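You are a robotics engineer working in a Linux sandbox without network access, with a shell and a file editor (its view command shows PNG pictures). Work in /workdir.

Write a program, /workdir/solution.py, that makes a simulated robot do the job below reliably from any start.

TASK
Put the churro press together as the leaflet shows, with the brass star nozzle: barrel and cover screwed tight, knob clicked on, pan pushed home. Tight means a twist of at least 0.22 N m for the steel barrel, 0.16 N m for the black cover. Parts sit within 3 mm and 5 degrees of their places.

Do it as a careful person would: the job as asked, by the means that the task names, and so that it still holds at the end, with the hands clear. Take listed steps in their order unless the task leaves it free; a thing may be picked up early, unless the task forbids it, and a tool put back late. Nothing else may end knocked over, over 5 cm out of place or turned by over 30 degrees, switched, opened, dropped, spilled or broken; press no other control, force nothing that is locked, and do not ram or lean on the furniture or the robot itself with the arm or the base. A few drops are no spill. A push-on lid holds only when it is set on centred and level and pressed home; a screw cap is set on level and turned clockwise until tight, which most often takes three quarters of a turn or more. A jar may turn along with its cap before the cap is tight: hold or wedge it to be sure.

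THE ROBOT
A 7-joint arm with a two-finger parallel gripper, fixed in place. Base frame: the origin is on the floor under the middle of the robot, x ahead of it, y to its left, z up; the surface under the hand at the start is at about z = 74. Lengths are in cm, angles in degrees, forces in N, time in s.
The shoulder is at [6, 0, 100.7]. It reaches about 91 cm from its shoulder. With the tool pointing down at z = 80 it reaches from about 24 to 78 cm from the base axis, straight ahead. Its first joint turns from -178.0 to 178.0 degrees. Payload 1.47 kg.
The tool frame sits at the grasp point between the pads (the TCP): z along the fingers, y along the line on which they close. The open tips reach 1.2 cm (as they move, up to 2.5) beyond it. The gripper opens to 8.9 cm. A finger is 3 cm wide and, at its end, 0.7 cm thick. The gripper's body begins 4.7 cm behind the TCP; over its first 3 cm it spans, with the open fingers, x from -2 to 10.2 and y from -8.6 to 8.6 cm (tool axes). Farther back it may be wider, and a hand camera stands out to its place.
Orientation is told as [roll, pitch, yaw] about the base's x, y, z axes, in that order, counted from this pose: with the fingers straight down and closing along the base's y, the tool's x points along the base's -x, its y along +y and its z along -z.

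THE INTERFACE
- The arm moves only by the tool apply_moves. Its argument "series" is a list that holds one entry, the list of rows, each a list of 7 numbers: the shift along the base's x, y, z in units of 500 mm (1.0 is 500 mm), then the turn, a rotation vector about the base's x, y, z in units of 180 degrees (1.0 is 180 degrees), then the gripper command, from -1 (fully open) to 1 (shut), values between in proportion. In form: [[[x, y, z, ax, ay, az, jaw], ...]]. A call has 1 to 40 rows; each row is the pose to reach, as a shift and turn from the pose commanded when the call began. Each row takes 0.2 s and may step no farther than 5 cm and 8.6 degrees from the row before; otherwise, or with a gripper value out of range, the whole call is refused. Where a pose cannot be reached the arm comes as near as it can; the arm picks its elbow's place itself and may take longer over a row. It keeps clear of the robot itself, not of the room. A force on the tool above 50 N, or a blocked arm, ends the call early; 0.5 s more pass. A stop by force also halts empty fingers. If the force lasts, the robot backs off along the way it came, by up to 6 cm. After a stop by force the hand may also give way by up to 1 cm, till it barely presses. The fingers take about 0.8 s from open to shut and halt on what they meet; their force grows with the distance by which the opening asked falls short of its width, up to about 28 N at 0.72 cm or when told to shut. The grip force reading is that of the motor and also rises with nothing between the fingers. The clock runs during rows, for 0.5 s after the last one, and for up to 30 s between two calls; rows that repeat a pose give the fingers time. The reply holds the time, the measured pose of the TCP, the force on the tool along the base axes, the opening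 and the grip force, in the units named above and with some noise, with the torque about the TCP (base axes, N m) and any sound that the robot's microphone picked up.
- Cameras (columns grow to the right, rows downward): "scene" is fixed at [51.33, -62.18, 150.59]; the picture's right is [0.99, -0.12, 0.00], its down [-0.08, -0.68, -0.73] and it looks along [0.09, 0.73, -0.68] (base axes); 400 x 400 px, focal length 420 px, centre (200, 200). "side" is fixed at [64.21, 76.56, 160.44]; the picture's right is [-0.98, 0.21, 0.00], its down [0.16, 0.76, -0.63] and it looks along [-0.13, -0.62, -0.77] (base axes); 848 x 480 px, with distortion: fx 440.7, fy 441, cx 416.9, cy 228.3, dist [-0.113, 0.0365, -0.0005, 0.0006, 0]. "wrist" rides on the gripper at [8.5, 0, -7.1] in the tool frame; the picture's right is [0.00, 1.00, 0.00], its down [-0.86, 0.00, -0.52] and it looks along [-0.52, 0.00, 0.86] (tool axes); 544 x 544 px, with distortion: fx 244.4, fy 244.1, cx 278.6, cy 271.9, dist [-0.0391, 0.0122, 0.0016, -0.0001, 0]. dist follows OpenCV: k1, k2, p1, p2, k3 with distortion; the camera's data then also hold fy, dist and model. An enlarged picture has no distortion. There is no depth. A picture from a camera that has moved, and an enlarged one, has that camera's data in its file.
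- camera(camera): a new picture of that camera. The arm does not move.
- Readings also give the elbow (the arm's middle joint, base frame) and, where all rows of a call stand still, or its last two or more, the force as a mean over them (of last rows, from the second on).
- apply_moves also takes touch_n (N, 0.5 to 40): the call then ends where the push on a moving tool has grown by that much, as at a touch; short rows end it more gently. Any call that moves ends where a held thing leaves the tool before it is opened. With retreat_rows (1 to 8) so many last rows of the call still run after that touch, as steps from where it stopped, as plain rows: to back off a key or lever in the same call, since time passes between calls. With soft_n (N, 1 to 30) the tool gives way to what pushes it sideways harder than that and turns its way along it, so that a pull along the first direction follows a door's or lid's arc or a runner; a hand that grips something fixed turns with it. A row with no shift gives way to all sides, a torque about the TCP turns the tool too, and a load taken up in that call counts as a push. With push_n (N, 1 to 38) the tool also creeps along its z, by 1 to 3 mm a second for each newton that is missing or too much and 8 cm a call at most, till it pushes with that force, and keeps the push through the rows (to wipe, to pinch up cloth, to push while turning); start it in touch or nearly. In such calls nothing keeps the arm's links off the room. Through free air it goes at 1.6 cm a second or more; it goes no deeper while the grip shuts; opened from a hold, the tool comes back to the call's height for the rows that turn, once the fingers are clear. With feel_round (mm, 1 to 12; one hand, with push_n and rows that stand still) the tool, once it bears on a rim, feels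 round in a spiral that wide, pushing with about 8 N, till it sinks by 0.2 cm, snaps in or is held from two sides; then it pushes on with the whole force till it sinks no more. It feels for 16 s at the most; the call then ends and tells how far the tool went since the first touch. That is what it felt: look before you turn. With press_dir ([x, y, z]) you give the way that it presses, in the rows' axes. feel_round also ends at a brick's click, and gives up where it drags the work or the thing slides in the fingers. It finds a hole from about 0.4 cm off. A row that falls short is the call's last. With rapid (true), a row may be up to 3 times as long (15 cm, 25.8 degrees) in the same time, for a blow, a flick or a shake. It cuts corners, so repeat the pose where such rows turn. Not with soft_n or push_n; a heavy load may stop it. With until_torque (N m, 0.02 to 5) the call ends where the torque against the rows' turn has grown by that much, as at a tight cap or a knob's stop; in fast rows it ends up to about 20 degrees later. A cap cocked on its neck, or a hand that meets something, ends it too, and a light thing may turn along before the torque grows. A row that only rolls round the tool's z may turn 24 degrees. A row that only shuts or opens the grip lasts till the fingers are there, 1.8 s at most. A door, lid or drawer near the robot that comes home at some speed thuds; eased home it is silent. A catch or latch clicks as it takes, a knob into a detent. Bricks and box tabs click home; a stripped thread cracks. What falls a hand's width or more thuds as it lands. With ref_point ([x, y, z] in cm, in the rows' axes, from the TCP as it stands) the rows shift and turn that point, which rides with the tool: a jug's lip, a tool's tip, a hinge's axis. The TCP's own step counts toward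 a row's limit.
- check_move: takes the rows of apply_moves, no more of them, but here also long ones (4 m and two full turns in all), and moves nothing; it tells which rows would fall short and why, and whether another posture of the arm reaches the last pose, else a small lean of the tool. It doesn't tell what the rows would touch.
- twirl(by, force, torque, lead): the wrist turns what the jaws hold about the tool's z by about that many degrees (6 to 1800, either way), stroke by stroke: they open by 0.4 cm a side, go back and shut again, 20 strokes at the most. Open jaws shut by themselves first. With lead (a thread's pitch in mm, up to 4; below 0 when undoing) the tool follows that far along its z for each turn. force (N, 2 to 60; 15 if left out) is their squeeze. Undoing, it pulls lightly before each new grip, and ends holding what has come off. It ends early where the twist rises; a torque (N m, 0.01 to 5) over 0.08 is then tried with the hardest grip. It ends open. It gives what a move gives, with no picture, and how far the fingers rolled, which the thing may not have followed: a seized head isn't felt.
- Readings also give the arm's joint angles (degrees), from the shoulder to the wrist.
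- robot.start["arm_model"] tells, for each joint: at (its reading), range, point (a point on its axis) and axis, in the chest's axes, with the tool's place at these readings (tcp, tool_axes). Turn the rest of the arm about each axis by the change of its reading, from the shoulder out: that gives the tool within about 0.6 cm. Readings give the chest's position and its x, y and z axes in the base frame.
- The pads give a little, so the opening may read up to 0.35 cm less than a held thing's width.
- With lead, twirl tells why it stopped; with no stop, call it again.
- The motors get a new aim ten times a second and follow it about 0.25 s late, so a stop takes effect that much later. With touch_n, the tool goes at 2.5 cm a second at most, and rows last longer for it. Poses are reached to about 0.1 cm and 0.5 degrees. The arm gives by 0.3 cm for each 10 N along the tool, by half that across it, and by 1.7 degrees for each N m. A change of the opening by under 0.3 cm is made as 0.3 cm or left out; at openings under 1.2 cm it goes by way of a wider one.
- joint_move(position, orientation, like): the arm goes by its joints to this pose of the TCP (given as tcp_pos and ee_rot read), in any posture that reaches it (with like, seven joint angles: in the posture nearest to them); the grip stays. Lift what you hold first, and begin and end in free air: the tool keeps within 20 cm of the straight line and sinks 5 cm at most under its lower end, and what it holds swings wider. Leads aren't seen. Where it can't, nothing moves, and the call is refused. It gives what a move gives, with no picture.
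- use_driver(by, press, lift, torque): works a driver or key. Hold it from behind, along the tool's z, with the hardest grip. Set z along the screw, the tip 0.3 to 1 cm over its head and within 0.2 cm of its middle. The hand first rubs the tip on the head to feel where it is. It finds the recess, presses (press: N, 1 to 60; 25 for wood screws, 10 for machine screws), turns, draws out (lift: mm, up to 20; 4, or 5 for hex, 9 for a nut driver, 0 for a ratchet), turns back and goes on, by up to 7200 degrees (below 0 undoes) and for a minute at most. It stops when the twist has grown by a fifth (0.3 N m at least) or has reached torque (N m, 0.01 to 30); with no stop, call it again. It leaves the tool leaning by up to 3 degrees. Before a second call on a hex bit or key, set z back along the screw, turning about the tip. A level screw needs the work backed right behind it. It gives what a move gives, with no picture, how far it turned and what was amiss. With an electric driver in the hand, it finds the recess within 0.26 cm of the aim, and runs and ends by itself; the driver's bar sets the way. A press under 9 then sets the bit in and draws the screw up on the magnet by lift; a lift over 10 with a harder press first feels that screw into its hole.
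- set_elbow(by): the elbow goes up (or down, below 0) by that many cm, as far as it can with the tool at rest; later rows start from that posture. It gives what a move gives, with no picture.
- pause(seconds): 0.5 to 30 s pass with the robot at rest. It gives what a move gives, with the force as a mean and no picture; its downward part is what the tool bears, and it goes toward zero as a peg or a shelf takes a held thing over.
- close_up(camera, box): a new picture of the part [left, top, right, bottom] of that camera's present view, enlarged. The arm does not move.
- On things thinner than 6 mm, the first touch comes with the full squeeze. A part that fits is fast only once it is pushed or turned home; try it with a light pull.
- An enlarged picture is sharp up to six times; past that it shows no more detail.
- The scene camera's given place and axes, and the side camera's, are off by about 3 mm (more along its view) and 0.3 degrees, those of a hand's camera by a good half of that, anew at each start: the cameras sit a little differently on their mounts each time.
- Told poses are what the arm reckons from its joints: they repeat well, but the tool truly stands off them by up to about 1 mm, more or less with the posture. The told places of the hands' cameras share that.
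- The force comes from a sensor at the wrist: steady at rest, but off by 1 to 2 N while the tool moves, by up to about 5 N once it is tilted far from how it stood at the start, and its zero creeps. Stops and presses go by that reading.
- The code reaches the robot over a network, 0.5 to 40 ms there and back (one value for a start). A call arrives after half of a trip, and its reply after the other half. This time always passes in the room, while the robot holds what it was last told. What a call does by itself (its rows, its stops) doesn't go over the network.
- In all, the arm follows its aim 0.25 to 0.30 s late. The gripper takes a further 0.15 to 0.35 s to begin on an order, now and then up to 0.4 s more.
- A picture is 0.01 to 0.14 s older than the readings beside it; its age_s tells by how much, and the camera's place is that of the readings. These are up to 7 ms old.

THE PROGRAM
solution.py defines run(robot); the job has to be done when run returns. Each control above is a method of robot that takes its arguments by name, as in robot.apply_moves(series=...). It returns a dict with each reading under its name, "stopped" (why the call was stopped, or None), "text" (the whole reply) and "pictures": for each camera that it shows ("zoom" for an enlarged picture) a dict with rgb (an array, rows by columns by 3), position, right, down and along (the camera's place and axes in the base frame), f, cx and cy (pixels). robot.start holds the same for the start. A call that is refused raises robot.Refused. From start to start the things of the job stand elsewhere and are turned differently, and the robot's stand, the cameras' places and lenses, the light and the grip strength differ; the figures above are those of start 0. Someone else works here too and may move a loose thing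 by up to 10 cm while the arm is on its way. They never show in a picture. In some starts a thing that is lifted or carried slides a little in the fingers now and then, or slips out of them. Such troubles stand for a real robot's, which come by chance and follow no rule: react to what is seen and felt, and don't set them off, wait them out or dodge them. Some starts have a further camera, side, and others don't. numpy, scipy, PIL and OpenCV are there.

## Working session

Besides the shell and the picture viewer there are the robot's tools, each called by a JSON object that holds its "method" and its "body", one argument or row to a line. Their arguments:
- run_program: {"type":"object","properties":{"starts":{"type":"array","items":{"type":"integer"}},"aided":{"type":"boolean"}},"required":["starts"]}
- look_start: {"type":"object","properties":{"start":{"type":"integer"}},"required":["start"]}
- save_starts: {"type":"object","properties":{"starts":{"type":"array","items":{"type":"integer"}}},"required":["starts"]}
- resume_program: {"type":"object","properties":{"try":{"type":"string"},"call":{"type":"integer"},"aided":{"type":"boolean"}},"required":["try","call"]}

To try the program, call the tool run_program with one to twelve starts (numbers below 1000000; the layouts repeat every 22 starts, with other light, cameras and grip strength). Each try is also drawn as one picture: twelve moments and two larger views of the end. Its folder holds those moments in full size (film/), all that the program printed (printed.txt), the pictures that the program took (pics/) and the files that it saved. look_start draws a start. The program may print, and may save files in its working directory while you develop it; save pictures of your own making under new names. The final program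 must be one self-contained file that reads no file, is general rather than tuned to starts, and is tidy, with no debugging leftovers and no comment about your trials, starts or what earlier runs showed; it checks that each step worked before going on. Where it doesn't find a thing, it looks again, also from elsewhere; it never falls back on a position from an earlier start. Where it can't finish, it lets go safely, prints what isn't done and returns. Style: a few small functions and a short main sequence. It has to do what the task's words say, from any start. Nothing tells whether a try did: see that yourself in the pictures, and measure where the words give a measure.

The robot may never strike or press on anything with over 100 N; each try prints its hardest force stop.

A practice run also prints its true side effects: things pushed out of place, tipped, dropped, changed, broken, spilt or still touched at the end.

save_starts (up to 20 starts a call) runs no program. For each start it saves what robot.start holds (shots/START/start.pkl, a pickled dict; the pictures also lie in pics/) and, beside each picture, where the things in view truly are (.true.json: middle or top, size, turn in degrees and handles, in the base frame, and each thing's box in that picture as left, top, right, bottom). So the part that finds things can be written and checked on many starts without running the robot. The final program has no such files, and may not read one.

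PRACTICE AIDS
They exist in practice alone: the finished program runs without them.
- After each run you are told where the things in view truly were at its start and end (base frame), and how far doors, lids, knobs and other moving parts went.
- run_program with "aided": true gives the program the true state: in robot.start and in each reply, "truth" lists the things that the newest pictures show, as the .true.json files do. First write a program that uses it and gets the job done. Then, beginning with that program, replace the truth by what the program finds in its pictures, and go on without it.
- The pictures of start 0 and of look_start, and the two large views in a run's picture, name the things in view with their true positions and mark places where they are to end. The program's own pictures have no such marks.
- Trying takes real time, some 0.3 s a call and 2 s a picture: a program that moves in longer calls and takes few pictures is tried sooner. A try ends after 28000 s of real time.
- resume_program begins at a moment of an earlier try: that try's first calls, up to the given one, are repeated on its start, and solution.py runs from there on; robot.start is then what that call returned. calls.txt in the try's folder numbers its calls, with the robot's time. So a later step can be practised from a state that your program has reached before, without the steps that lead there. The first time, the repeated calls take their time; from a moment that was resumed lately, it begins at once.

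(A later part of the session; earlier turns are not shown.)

```bash
cd /workdir && cat build.sh && wc -l src/*.py && grep -n "class Site" -A45 src/f_plan.py
```

```text
#!/bin/bash
# build.sh [extra files]: joins the modules into solution.py
python3 - "$@" <<'PY'
import sys,glob
parts=[open(f).read().strip('\n') for f in sorted(glob.glob('/workdir/src/*.py'))]
open('/workdir/core.py','w').write('\n\n\n'.join(parts)+'\n')
parts+=[open(f).read().strip('\n') for f in sys.argv[1:]]
open('/workdir/solution.py','w').write('\n\n\n'.join(parts)+'\n')
PY
  238 src/a_geometry.py
   75 src/b_things.py
  180 src/c_arm.py
  304 src/d_vision.py
  168 src/e_scene.py
  191 src/f_plan.py
  210 src/g_moves.py
  163 src/h_hands.py
  198 src/i_steps.py
 1727 total
33:class Site:
34-    """A pose of a part, and how well the hand can work there."""
35-
36-    def __init__(self, scene, name, poses, final=False):
37-        part, self.kinematics, self.shunned = PARTS[name], scene.arm.kinematics, scene.shunned
38-        self.width, self.poses, self.steepest = part.width, np.array(poses), 55 if final else 85
39-        self.before = shift(*approach(scene, name)) if final else shift(z=HOVER)
40-        supports = ["plate"] * (scene.level_at(poses[0][:3, 3]) > TABLE)
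41-        supports += ["stand", *scene.fitted] * (final or SHAPES[name].lowest(poses[0]) > TABLE + 4)
42-        self.solids = Solids(FURNITURE + scene.placed((name,)))
43-        self.neighbours = Solids([(shift(z=-1000), PLATE.blocks)] + scene.placed((name, *supports)))
44-
45-    def cheapest(self, hold, opening, bound):
46-        """The cheapest of the poses for a hold, as (cost, pose), if one costs less than the bound."""
47-        tools, choice = self.poses @ hold, None
48-        costs = self.rough_costs(tools, opening, bound)
49-        for index in np.argsort(costs):
50-            if costs[index] >= bound:
51-                break
52-            if (cost := costs[index] + self.closer_cost(tools[index], opening, bound - costs[index])) < bound:
53-                bound, choice = cost, self.poses[index]
54-        return bound, choice
55-
56-    def rough_costs(self, tools, opening, bound):
57-        slack = np.minimum(self.kinematics.slack(self.before @ tools), self.kinematics.slack(tools))
58-        lean = np.degrees(np.arccos(np.clip(-tools[:, 2, 2], -1, 1)))
59-        outward = (unit(np.cross(tools[:, :3, 1], -UP)) * unit(tools[:, :3, 3] * [1, 1, 0])).sum(1)
60-        costs = (lean / 35) ** 2 + (tools[:, 2, 1] / 0.2) ** 2 + 0.4 * (1 - outward) + 0.5 / np.maximum(slack, 0.1)
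61-        costs += 5 * np.minimum(unit(CAMERA) @ tools[:, 2, :3].T - 0.3, 0) ** 2
62-        for tool in self.shunned:
63-            costs += 1.5 * (np.abs(tools - tool) < [0.4, 0.4, 0.4, 2]).all((1, 2))
64-        costs[(slack < 0.4) | (lean > self.steepest) | (costs > bound)] = np.inf
65-        fair = np.flatnonzero(np.isfinite(costs))
66-        if len(fair):
67-            tips = [(x, side * (gap / 2 + out), tip_reach(gap), 1) for gap, out in ((self.width, 0), (opening, 0.7))
68-                    for side in (-1, 1) for x in (-PAD, 0, PAD)]
69-            points = (tools[fair] @ np.transpose(tips)).transpose(0, 2, 1)[..., :3].reshape(-1, 3)
70-            costs[fair[self.solids.distance(points).reshape(len(fair), -1).min(1) < 0.11]] = np.inf
71-        return costs
72-
73-    def closer_cost(self, tool, opening, bound):
74-        fingers, cost = carry(tool, finger_skin(opening)), 0.0
75-        for solids, points, least, ample in ((self.neighbours, fingers, 0.2, 1.5), (self.solids, fingers, 0.11, 0.11),
76-                                             (self.solids, carry(tool, HAND_SKIN), 0.4, 2.5)):
77-            room = min(solids.room(points - back * tool[:3, 2], ample) for back in (0, 3, 6))
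78-            cost += 0.7 / max(room, least) - 0.7 / ample
```

```bash
cd /workdir && cat src/a_geometry.py src/b_things.py src/c_arm.py
```

```text
"""Assemble the churro press: nozzle, gasket, barrel, plunger, cover, palm disc, knob, pan.

Every thing is found by fitting its shape to the wrist camera's pictures. Lengths are in cm,
angles in degrees, forces in N; a pose is a 4 x 4 matrix in the robot's base frame.
"""
import copy
import itertools
from dataclasses import dataclass
from functools import cache, cached_property

import cv2
import numpy as np
from numpy.lib.stride_tricks import sliding_window_view
from scipy.ndimage import gaussian_filter1d
from scipy.spatial.transform import Rotation

TABLE = 74.0
X, Y, UP = np.eye(3)
STILL = np.zeros(6)


class Setback(Exception):
    """A step did not work out; looking again and repeating it may help."""


# ---------------------------------------------------------------- geometry

def shift(x=0.0, y=0.0, z=0.0):
    pose = np.eye(4)
    pose[:3, 3] = x, y, z
    return pose


def turn(axis, degrees=1.0):
    pose = np.eye(4)
    pose[:3, :3] = cv2.Rodrigues(np.radians(degrees) * np.asarray(axis, float))[0]
    return pose


def inverse(pose):
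    return np.linalg.inv(pose)


def carry(pose, points):
    return np.asarray(points, float) @ pose[:3, :3].T + pose[:3, 3]


def unit(vectors):
    return vectors / (np.linalg.norm(vectors, axis=-1, keepdims=True) + 1e-12)


def turn_between(start, end):
    """Rotation vector, in degrees, that takes one pose's axes to the other's."""
    return Rotation.from_matrix(end[:3, :3] @ start[:3, :3].T).as_rotvec(degrees=True)


def distance(a, b):
    return np.linalg.norm(a[:3, 3] - b[:3, 3])


def tilt(pose):
    return np.degrees(np.arccos(np.clip(pose[2, 2], -1, 1)))


def heading(vector):
    return np.degrees(np.arctan2(vector[1], vector[0]))


def about(point, motion):
    return shift(*point) @ motion @ shift(*-np.asarray(point))


def best(guesses):
    """The one with the highest score of some (score, pose)."""
    return max(guesses, key=lambda guess: guess[0], default=(0.0, None))


def foremost(guesses, count):
    """The poses of the best few of some (score, pose)."""
    return [pose for _, pose in sorted(guesses, key=lambda guess: -guess[0])[:count]]


def box(x, y, z):
    """A block, as (middle, half sizes, radius of rounding), from its three ranges."""
    low, high = np.sort([x, y, z], axis=1).T
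    return [*(low + high) / 2, *(high - low) / 2, 0.0]


def drum(radius, low, high, core=(0.0, 0.0)):
    return [0.0, 0.0, (low + high) / 2, *core, (high - low) / 2, radius]


def skin(blocks, spacing):
    """Points spread over the surface of some blocks."""
    points = []
    for block in np.array(blocks):
        half = block[3:6] + [block[6], block[6], 0]
        axes = [np.linspace(-h, h, 2 + int(2 * h / spacing)) for h in half]
        grid = np.stack(np.meshgrid(*axes), -1).reshape(-1, 3)
        grid = grid[(np.abs(grid) > half - 1e-6).any(1)]
        core = np.clip(grid[:, :2], -block[3:5], block[3:5])
        out = grid[:, :2] - core
        grid[:, :2] = core + unit(out) * np.minimum(np.hypot(*out.T), block[6])[:, None]
        points.append(grid + block[:3])
    return np.vstack(points)


class Solids:
    """Blocks placed in the room, to keep clear of and to tell what they hide."""

    def __init__(self, placed):
        poses = np.array([pose for pose, blocks in placed for _ in blocks])
        self.blocks = np.vstack([blocks for _, blocks in placed])
        self.axes = poses[:, :3, :3]
        self.middles = poses[:, :3, 3] + np.einsum("bij,bj->bi", self.axes, self.blocks[:, :3])

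    def distances(self, points, which=slice(None)):
        local = np.abs((points[None] - self.middles[which, None]) @ self.axes[which])
        x, y, z = np.moveaxis(local - self.blocks[which, None, 3:6], -1, 0)
        side = np.hypot(np.maximum(x, 0), np.maximum(y, 0)) + np.minimum(np.maximum(x, y), 0)
        side -= self.blocks[which, 6:]
        return np.hypot(np.maximum(side, 0), np.maximum(z, 0)) + np.minimum(np.maximum(side, z), 0)

    def distance(self, points):
        return self.distances(points).min(0)

    def room(self, points, enough=4.0):
        """The least distance to any of some points, as far as it is not more than enough."""
        middle = points.mean(0, keepdims=True)
        near = self.distances(middle)[:, 0] < np.linalg.norm(points - middle, axis=1).max() + enough
        return self.distances(points, near).min(initial=enough)

    def hide(self, points, eye):
        length = np.linalg.norm(eye - points, axis=1)
        way = (eye - points) / length[:, None]
        gone = np.full(len(points), 0.3)
        hidden = np.zeros(len(points), bool)
        for _ in range(30):
            live = np.flatnonzero(~hidden & (gone < length - 2.5))
            if not len(live):
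                break
            free = self.distance(points[live] + gone[live, None] * way[live])
            hidden[live] = free < -0.02
            gone[live] += np.maximum(free, 0.25)
        return hidden


class Shape:
    """An outline (radius, height) swept round an upright axis, or round a core rectangle.

    The blocks are a coarser form of it, the leans are the ways in which it can lie on a level surface.
    Where creases are listed, just those corners of the outline are looked for; grooves show only from close by.
    The clarity is the share of its edges that a good picture shows.
    """

    CELL = 0.02

    def __init__(self, outline, blocks, tone, leans=(0,), core=(0.0, 0.0), creases=(), grooves=(), clarity=0.92):
        self.outline, self.core, self.creases = np.array(outline, float), np.array(core), creases
        self.blocks, self.tone, self.leans, self.clarity = blocks, tone, leans, clarity
        self.round, self.two_faced = not any(core), max(leans) == 90
        self.radius, self.height = self.outline.max(0)
        self.middle = np.array([0, 0, self.height / 2])
        self.span = np.hypot(np.linalg.norm(core) + self.radius, self.height / 2)
        self.spacing = min(self.span / 12, 0.4)
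        self.skin = skin(blocks, 0.9)
        self.sides = np.roll(self.outline, -1, axis=0) - self.outline
        self.corners = [(*self.ring(*self.outline[i], self.spacing), unit(self.sides[i - 1]), unit(self.sides[i]))
                        for i in creases or np.flatnonzero(self.outline[:, 0])]
        self.grooves = [self.ring(*groove, self.spacing / 2) for groove in grooves]
        self.faces = np.vstack([self.ring(*corner + step * side, 3 * self.spacing)[0]
                                for corner, side in zip(self.outline, self.sides)
                                for step in self.steps(side, 3 * self.spacing)])
        section = np.zeros((int(self.height / self.CELL) + 6, int(self.radius / self.CELL) + 4), np.uint8)
        cv2.fillPoly(section, [np.int32(self.outline / self.CELL + [0.5, 2.5])], 1)
        self.section = cv2.erode(section, np.ones((3, 3), np.uint8)) > 0

    @staticmethod
    def steps(side, spacing):
        count = 1 + int(np.hypot(*side) / spacing)
        return (np.arange(count)[:, None] + 0.5) / count

    def ring(self, radius, height, spacing):
        """Points and directions along the level ring through a point of the outline."""
        angles = np.linspace(0, 2 * np.pi, 4 * (1 + int(1.57 * radius / spacing)), endpoint=False) + 0.01
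        out = np.c_[np.cos(angles), np.sin(angles)]
        flat, along = [radius * out + np.sign(out) * self.core], [out[:, ::-1] * [-1, 1]]
        for axis, sign in itertools.product((0, 1), (-1, 1)):
            run = np.arange(-self.core[axis], self.core[axis], spacing)
            side = np.c_[run, np.full(len(run), sign * (self.core[1 - axis] + radius))]
            flat.append(side[:, ::1 - 2 * axis])
            along.append(np.tile(np.eye(2)[axis], (len(run), 1)))
        flat, along = np.vstack(flat), np.vstack(along)
        return np.c_[flat, np.full(len(flat), height)], np.c_[along, np.zeros(len(flat))]

    def rims(self, eye):
        """Points and directions round the outline's corners; a blunt corner shows only against what lies behind it."""
        for points, along, before, after in self.corners:
            if before @ after > 0.56 and not self.creases:
                out = along[:, [1, 0, 2]] * [1, -1, 0]
                first, second = (((dz * out - dr * UP) * (eye - points)).sum(1) > 0 for dr, dz in (before, after))
                points, along = points[first != second], along[first != second]
            yield points, along

    def flanks(self, eye):
        """Points and directions along the lines where a round surface turns away from the eye."""
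        for (r, z), (dr, dz) in zip(self.outline, self.sides):
            cosine = (r + dr * (eye[2] - z) / dz) / (np.hypot(*eye[:2]) + 1e-9) if dz > 0 else 2
            if self.round and abs(cosine) < 1:
                steps = self.steps((dr, dz), self.spacing)
                for angle in np.arctan2(eye[1], eye[0]) + np.arccos(cosine) * np.array([-1, 1]):
                    out = np.array([np.cos(angle), np.sin(angle), 0])
                    along = dr * out + dz * UP
                    yield r * out + z * UP + steps * along, np.tile(unit(along), (len(steps), 1))

    def shows(self, points, eye):
        """Which points of the surface the shape itself does not hide from the eye."""
        rays = points[:, None] + np.linspace(0.35, (2 * self.span) ** 0.5, 56)[:, None] ** 2 * unit(eye - points)[:, None]
        radii = np.hypot(*(np.maximum(np.abs(rays[..., i]) - self.core[i], 0) for i in (0, 1)))
        rows = np.clip(np.int32(rays[..., 2] / self.CELL + 2.5), 0, self.section.shape[0] - 1)
        columns = np.minimum(np.int32(radii / self.CELL + 0.5), self.section.shape[1] - 1)
        return ~self.section[rows, columns].any(1)

    def edges(self, eye, close):
        """The edges that an eye, given in the shape's own frame, can see."""
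        points, along = (np.vstack(part) for part in zip(*self.rims(eye), *self.flanks(eye), *(self.grooves if close else ())))
        seen = self.shows(points, eye)
        return points[seen], along[seen]

    def lowest(self, pose):
        radii, heights = self.outline.T
        x, y, z = pose[2, :3]
        return pose[2, 3] + (heights * z - radii * np.hypot(x, y)).min() - self.core @ np.abs([x, y])

    def resting(self, x, y, level, lean=0.0, yaw=0.0):
        """The pose with the middle over (x, y) and the lowest point on the given level."""
        pose = turn(UP, yaw) @ turn(Y, lean) @ shift(*-self.middle)
        return shift(x, y, level - self.lowest(pose)) @ pose
# ---------------------------------------------------------------- the things

# Tones: middle and spread of log(red / green), log(blue / green), log(brightness), all against the table's.
BRASS = (0.4, -1.2, -0.4), (0.3, 0.5, 2.0)
WOOD = (0.4, -0.58, -0.1), (0.13, 0.2, 0.7)
ORANGE = (0.85, -0.56, -0.4), (0.45, 0.32, 1.1)
RED = (1.1, -0.15, -0.5), (0.55, 0.25, 1.0)
BLACK = (0.13, -0.08, -1.3), (0.25, 0.25, 0.7)
GREY = (0.15, -0.12, 0.0), (0.12, 0.13, 1.2)
PAPER = (0.21, -0.2, 0.0), (0.09, 0.1, 0.7)
BARE = (0.0, 0.0, 0.0), (0.12, 0.1, 0.6)

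SHAPES = {
    "nozzle": Shape([(0, 0), (0.85, 0), (1.25, 2.24), (2.145, 2.22), (2.147, 3.18), (1.252, 3.2), (0, 1.2)],
                    [drum(1.1, 0, 2.2), drum(2.15, 2.2, 3.2)], BRASS, (0, 59, 180), clarity=0.85),
    "gasket": Shape([(2.205, 0.01), (2.597, 0.02), (2.595, 0.98), (2.202, 1.0)], [drum(2.6, 0, 1)], ORANGE, (0, 90)),
    "barrel": Shape([(2.7, 0), (2.97, 0.03), (2.95, 2.55), (2.5, 2.56), (2.5, 9.47), (2.15, 9.5), (2.15, 2.2), (2.7, 2.2)],
                    [drum(3.0, 0, 2.6), drum(2.5, 2.6, 9.5)], GREY, (0, 94, 180), clarity=0.8),
    "plunger": Shape([(0, 0), (1.8, 0), (2.1, 0.3), (2.1, 1.6), (0.7, 1.6), (0.7, 10.37), (0.4, 10.45), (0.4, 13.0), (0, 13.1)],
                     [drum(2.1, 0, 1.6), drum(0.7, 1.6, 10.4), drum(0.4, 10.4, 13.1)], GREY, (0, 98.5)),
    "cover": Shape([(2.55, 0), (2.89, 0.06), (2.89, 1.67), (0.76, 1.7), (0.76, 1.1), (2.55, 1.1)],
                   [drum(2.9, 0, 1.7)], BLACK, (0, 90, 180)),
    "disc": Shape([(0.45, 0), (2.7, 0.07), (2.7, 1.36), (0.45, 1.4)], [drum(2.7, 0, 1.4)], WOOD, (0, 90)),
    "knob": Shape([(0, 1.2), (0.42, 1.2), (0.42, 0), (1.093, 0.07), (1.093, 1.65), (0.72, 2.09), (0, 2.2)],
                  [drum(1.1, 0, 2.2)], RED, (0, 90, 180), grooves=[(1.093, 1.18)]),
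    "pan": Shape([(0, 0), (0.61, 0.05), (0.71, 1.75), (0.6, 1.78), (0.37, 0.16), (0, 0.15)],
                 [drum(0.7, 0, 1.8, (4.56, 2.0))], GREY, (0, 180), (4.56, 1.95), clarity=0.72),
    "nozzle block": Shape([(0, 0), (0.1, 0.02), (0.1, 2.58), (0, 2.6)], [drum(0.1, 0, 3.7, (6.9, 2.7))], WOOD, (0,), (6.9, 2.7)),
}

# The stand's frame: on the table under the boss, with x the way in which the pan goes in.
PLATE_TOP, PLATE_MIDDLE, BOSS_TOP = 0.6, -4.1, 7.39
PLATE = Shape([(0, 0), (0.1, 0.02), (0.1, 0.55), (0, PLATE_TOP)], [drum(0.1, 0, PLATE_TOP, (8.9, 6.9))], RED, (0,), (8.9, 6.9))
BOSS = Shape([(1.32, 0), (2.6, 0.05), (2.58, 1.08), (1.32, 1.1)], [drum(2.65, 0, 1.1)], GREY)
BORE = Shape([(1.327, 0), (2.0, 0), (1.327, 0.001)], [drum(1.6, 0, 0.001)], GREY, creases=(2,))
MOUTH = Shape([(2.15, 0), (2.4, 0), (2.15, 0.001)], [drum(2.3, 0, 0.001)], GREY, creases=(2,))
PIN = Shape([(0, 0.5), (0.7, 0.5), (0.7, 0.9), (0.6, 1.0), (0.4, 1.0), (0.4, 3.6), (0.275, 3.7), (0, 3.7)],
            [drum(0.7, 0.5, 1.0), drum(0.4, 1.0, 3.7)], GREY, creases=(2, 3, 5, 6))
STAND = [box((-3.3, 3.3), (-5, 5), (5.4, 6.2)), drum(2.65, 6.2, BOSS_TOP), box((3.2, 3.7), (-2.9, 2.9), (0, 2.2)),
         *[box((-1.8, 1.8), (3.8 * side, 5 * side), (0, 5.4)) for side in (-1, 1)],
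         *[box((-3, 3), (2.83 * side, 3.3 * side), (0, 1.2)) for side in (-1, 1)]]

LEAFLET_WIDTH, LEAFLET_LEAN = 42, 28
LEAFLET = [box((0, 10), (-22, 22), (0, 31))]
FURNITURE = [(shift(z=TABLE), [box((-200, 200), (-200, 200), (-50, 0))])]


@dataclass(frozen=True)
class Part:
    width: float  # between the pads
    grips: tuple  # points by which it may be taken
    mate: tuple  # what it is lined up with: name, shape and height over that thing's foot
    entry: float  # height of its foot over the table where it meets the press
    seat: float  # the same once it is set on
    home: float  # the same once it is pressed or screwed down
    twist: float = 0.0  # N m with which it is screwed down
    leans: range = range(-170, 181, 10)  # of the tool against the part's axis
    rolls: tuple = (0,)  # by which the tool may be askew to it
    halfway: tuple = ()  # leans in which it is let go when it has to be turned over


PARTS = {
    "nozzle": Part(4.3, ((0, 0, 2.8), (0, 0, 2.4)), ("stand", BORE, BOSS_TOP), BOSS_TOP, 5.19, 5.19, halfway=(80,)),
    "gasket": Part(0.97, ((0, 2.1, 0.75), (0, -2.1, 0.75)), ("nozzle", SHAPES["nozzle"], 0), 8.4, 8.05, BOSS_TOP,
                   leans=(0,), rolls=(0, -8, 8)),
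    "barrel": Part(5.0, ((0, 0, 7.3), (0, 0, 6.3)), ("gasket", SHAPES["gasket"], 0), 8.4, 6.9, 6.35, twist=0.3),
    "plunger": Part(1.4, ((0, 0, 9.4), (0, 0, 5.0)), ("barrel", MOUTH, 9.5), 15.85, 8.4, 8.4),
    "cover": Part(5.8, ((0, 0, 1.1), (0, 0, 0.6)), ("barrel", MOUTH, 9.5), 21.5, 15.35, 14.75, twist=0.22),
    "disc": Part(5.4, ((0, 0, 0.85),), ("plunger", PIN, 9.4), 21.5, 18.9, 18.9),
    "knob": Part(2.2, ((0, 0, 0.85),), ("plunger", PIN, 9.4), 21.5, 20.45, 20.35, halfway=(95,)),
    "pan": Part(5.4, tuple((x, 0, z) for z in (1.1, 0.6) for x in (-3.2, 3.2, 0)), (), *[PLATE_TOP] * 3,
                rolls=(0, -8, 8), halfway=(70,)),
}
PAN_HOME, PAN_RUN = -2.0, 7.2
THREAD_PITCH = 0.2
# ---------------------------------------------------------------- the arm

FULL_GAP = 8.88
PAD = 1.55
FINGERS_DOWN = turn(Y, 180)
CAMERA = np.array([8.5, 0.0, -7.1])
CAMERA_LEAN = 31.3


def tip_reach(gap):
    """How far the finger tips stand beyond the TCP at an opening."""
    return np.sqrt(5.5 ** 2 - (gap / 2 - 0.9) ** 2) - 2.97


def finger_blocks(gap):
    tip, blocks = tip_reach(gap), []
    elbow = np.interp(gap, [0, 5.3, FULL_GAP], [5.3, 7.5, 8.7])
    for side in (-1, 1):
        blocks += [box((-PAD, PAD), (side * gap / 2, side * (gap / 2 + 0.7)), (tip - 4.1, tip)),
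                   box((-0.9, 0.9), (side * (gap / 2 + 0.7), side * (gap / 2 + 1.4)), (tip - 5.5, tip - 0.9)),
                   box((-0.9, 0.9), (side * (gap / 2 + 1.4), side * (gap / 2 + 3.0)), (-7.0, tip - 4.4)),
                   box((-0.8, 0.8), (side * (gap / 2 + 3.0), side * elbow), (-8.5, tip - 5.9))]
    return blocks


PALM = [box((-2.3, 2.3), (-5.2, 5.2), (-8.0, -4.7)), box((-3.7, 3.7), (-5.2, 5.2), (-18.0, -8.0)),
        box((-5.7, -3.2), (-1.8, 1.8), (-12.2, -8.2))]
CAMERA_BODY = [box((8.0, 11.3), (-1.3, 1.3), (-10.4, -6.8)), box((3.7, 8.0), (-0.5, 0.5), (-13.0, -9.0))]
HAND_SKIN = np.vstack([skin(PALM + CAMERA_BODY, 1.1), (0, 0, -4.7)])


@cache
def finger_skin(gap):
    return skin(finger_blocks(gap), 0.8)


def tool_axes(yaw, lean=0.0):
    """Fingers down, the camera out along the yaw, and the finger tips swung that way by the lean."""
    return turn(UP, yaw + 180) @ turn(Y, lean) @ FINGERS_DOWN


class Kinematics:
    """Postures of the arm with the elbow up, and the room that its links take."""

    def __init__(self, start):
        model, chest = start["arm_model"], np.array(start["chest position"])
        self.zero = np.array(model["at"])
        self.limits = (np.array(model["range"]) + [4, -4]).T
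        self.points, self.axes = np.array(model["point"]) + chest, unit(np.array(model["axis"]))
        self.tool = shift(*(model["tcp"] + chest))
        self.tool[:3, :3] = Rotation.from_matrix(np.transpose(model["tool_axes"])).as_matrix()
        self.shoulder, _, _, elbow, _, wrist, flange = self.points
        self.length = np.linalg.norm(elbow - self.shoulder) + np.linalg.norm(wrist - elbow)
        x, y, self.wrist_back = carry(inverse(self.tool), wrist)
        self.wrist_aside = np.hypot(x, y)

    def forward(self, joints):
        rotation, origin, points, axes = np.eye(3), np.zeros(3), [], []
        for angle, point, axis in zip(np.radians(joints - self.zero), self.points, self.axes):
            points.append(rotation @ point + origin)
            axes.append(rotation @ axis)
            rotation = rotation @ cv2.Rodrigues(angle * axis)[0]
            origin = points[-1] - rotation @ point
        moved = shift(*origin)
        moved[:3, :3] = rotation
        return moved @ self.tool, np.array(points), np.array(axes)

    def slack(self, pose):
        """How much reach is left at a pose of the tool, or at each of many."""
        x, y, z = np.einsum("...ij,...i->j...", pose[..., :3, :3], self.shoulder - pose[..., :3, 3])
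        return self.length - np.hypot(np.hypot(x, y) - self.wrist_aside, z - self.wrist_back)

    def solve(self, pose, joints=None):
        if self.slack(pose) < 0.25:
            return None
        if joints is None:
            bearing = heading(carry(pose, self.wrist_back * UP) - self.shoulder)
            camera_side = heading(np.cross(pose[:3, 1], -UP))
            joints = np.array([bearing, 30, 0, 95, 0, 55, (bearing - camera_side + 180) % 360 - 180])
        for _ in range(30):
            at, points, axes = self.forward(joints)
            error = np.r_[pose[:3, 3] - at[:3, 3], 20 * np.radians(turn_between(at, pose))]
            if np.linalg.norm(error) < 0.03:
                return joints
            jacobian = np.vstack([np.cross(axes, at[:3, 3] - points).T, 20 * axes.T]) * [1, 1, 0.3, 1, 1, 1, 1]
            step = jacobian.T @ np.linalg.solve(jacobian @ jacobian.T + 0.3 * np.eye(6), error)
            step = np.degrees(step) * [1, 1, 0.3, 1, 1, 1, 1]
            joints = np.clip(joints + step / max(1, np.abs(step).max() / 25), *self.limits)
        return None

    def links(self, joints):
        """The tool's pose, and balls that cover the wrist and the forearm."""
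        pose, points, axes = self.forward(joints)
        wrist, ahead, aside = points[5], axes[4], axes[5]
        offsets = [(0, 0), (0, -4), (-6, -5), (-12, -3), (-18, 0), (-25, 0)]
        balls = [wrist + a * ahead + b * aside for a, b in offsets]
        return pose, np.vstack([balls, points[3], carry(pose, [[0, 0, -20], [0, 0, -25]])])


class Arm:
    """The robot's controls, in terms of poses."""

    def __init__(self, robot):
        self.robot, self.reading = robot, robot.start
        self.kinematics = Kinematics(robot.start)
        self.jaw, self.clicked = -1.0, False
        picture = robot.start["pictures"]["wrist"]
        self.lens = View.of(picture, np.eye(4))
        self.picture_size = len(picture["rgb"])
        self.first_pose, self.distortion = self.pose, picture["dist"][:2]

    @property
    def pose(self):
        pose = shift(*self.reading["tcp_pos"])
        pose[:3, :3] = Rotation.from_euler("xyz", self.reading["ee_rot"], degrees=True).as_matrix()
        return pose @ FINGERS_DOWN

    @property
    def gap(self):
        return self.reading["finger_gap"]

    @property
    def joints(self):
        return np.array(self.reading["joint angles"])

    def wrist_pixels(self, points):
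        """Where points fall in the wrist camera's plain, distorted picture."""
        flat = self.lens.project(carry(self.first_pose @ inverse(self.pose), points)) - self.lens.centre
        square = np.minimum(np.square(flat / self.lens.focal).sum(1, keepdims=True), 2)
        return self.lens.centre + flat * (1 + self.distortion[0] * square + self.distortion[1] * square ** 2)

    def ask(self, control, **arguments):
        try:
            return getattr(self.robot, control)(**arguments)
        except self.robot.Refused as refusal:
            raise Setback(f"{control} was refused: {refusal}") from None

    def call(self, control, **arguments):
        self.reading = self.ask(control, **arguments)
        self.clicked |= any(sound in self.reading["text"] for sound in ("snap", "click"))
        return self.reading

    def rows(self, steps, **options):
        """Run rows of (shift, turn); tells whether the call ran to its end."""
        rows = [[*(np.array(s[:3]) / 50).tolist(), *(np.array(s[3:]) / 180).tolist(), self.jaw] for s in steps]
        return not self.call("apply_moves", series=[rows], **options)["stopped"]

    def slide(self, goal, pace=2.0, **options):
        """Go straight to a pose, by so many cm a row; tells whether nothing stopped the arm."""
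        way = np.r_[goal[:3, 3] - self.pose[:3, 3], turn_between(self.pose, goal)]
        count = int(min(38, 1 + max(np.linalg.norm(way[:3]) / pace, np.linalg.norm(way[3:]) / 6)))
        return self.rows([way * min(1, i / count) for i in range(1, count + 2)], **options)

    def swing(self, joints, least=1):
        """Go to a posture by the joints, through free air, in stages short enough to be foreseen."""
        stages = least + int((np.abs(joints - self.joints) / [70, 30, 40, 30, 40, 40, 120]).max())
        for stage in np.linspace(self.joints, joints, stages + 1)[1:]:
            pose = self.kinematics.forward(stage)[0] @ inverse(FINGERS_DOWN)
            angles = Rotation.from_matrix(pose[:3, :3]).as_euler("xyz", degrees=True)
            try:
                self.call("joint_move", position=pose[:3, 3].tolist(), orientation=angles.tolist(), like=stage.tolist())
            except Setback:
                if least > 1:
                    raise
                self.swing(stage, 3)
            if self.reading["stopped"]:
                raise Setback(f"the arm was stopped on its way: {self.reading['stopped']}")

    def follow(self, postures):
        """Go through some postures, and let the arm come to rest."""
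        for joints in postures:
            self.swing(joints)
        self.call("pause", seconds=1.0)

    def grip(self, gap):
        self.jaw = float(np.clip(1 - 2 * gap / FULL_GAP, -1, 1))
        self.rows([STILL] * 3)

    def push_down(self, force, rows, **options):
        self.rows([STILL] * rows, push_n=force, press_dir=[0, 0, -1], **options)
```

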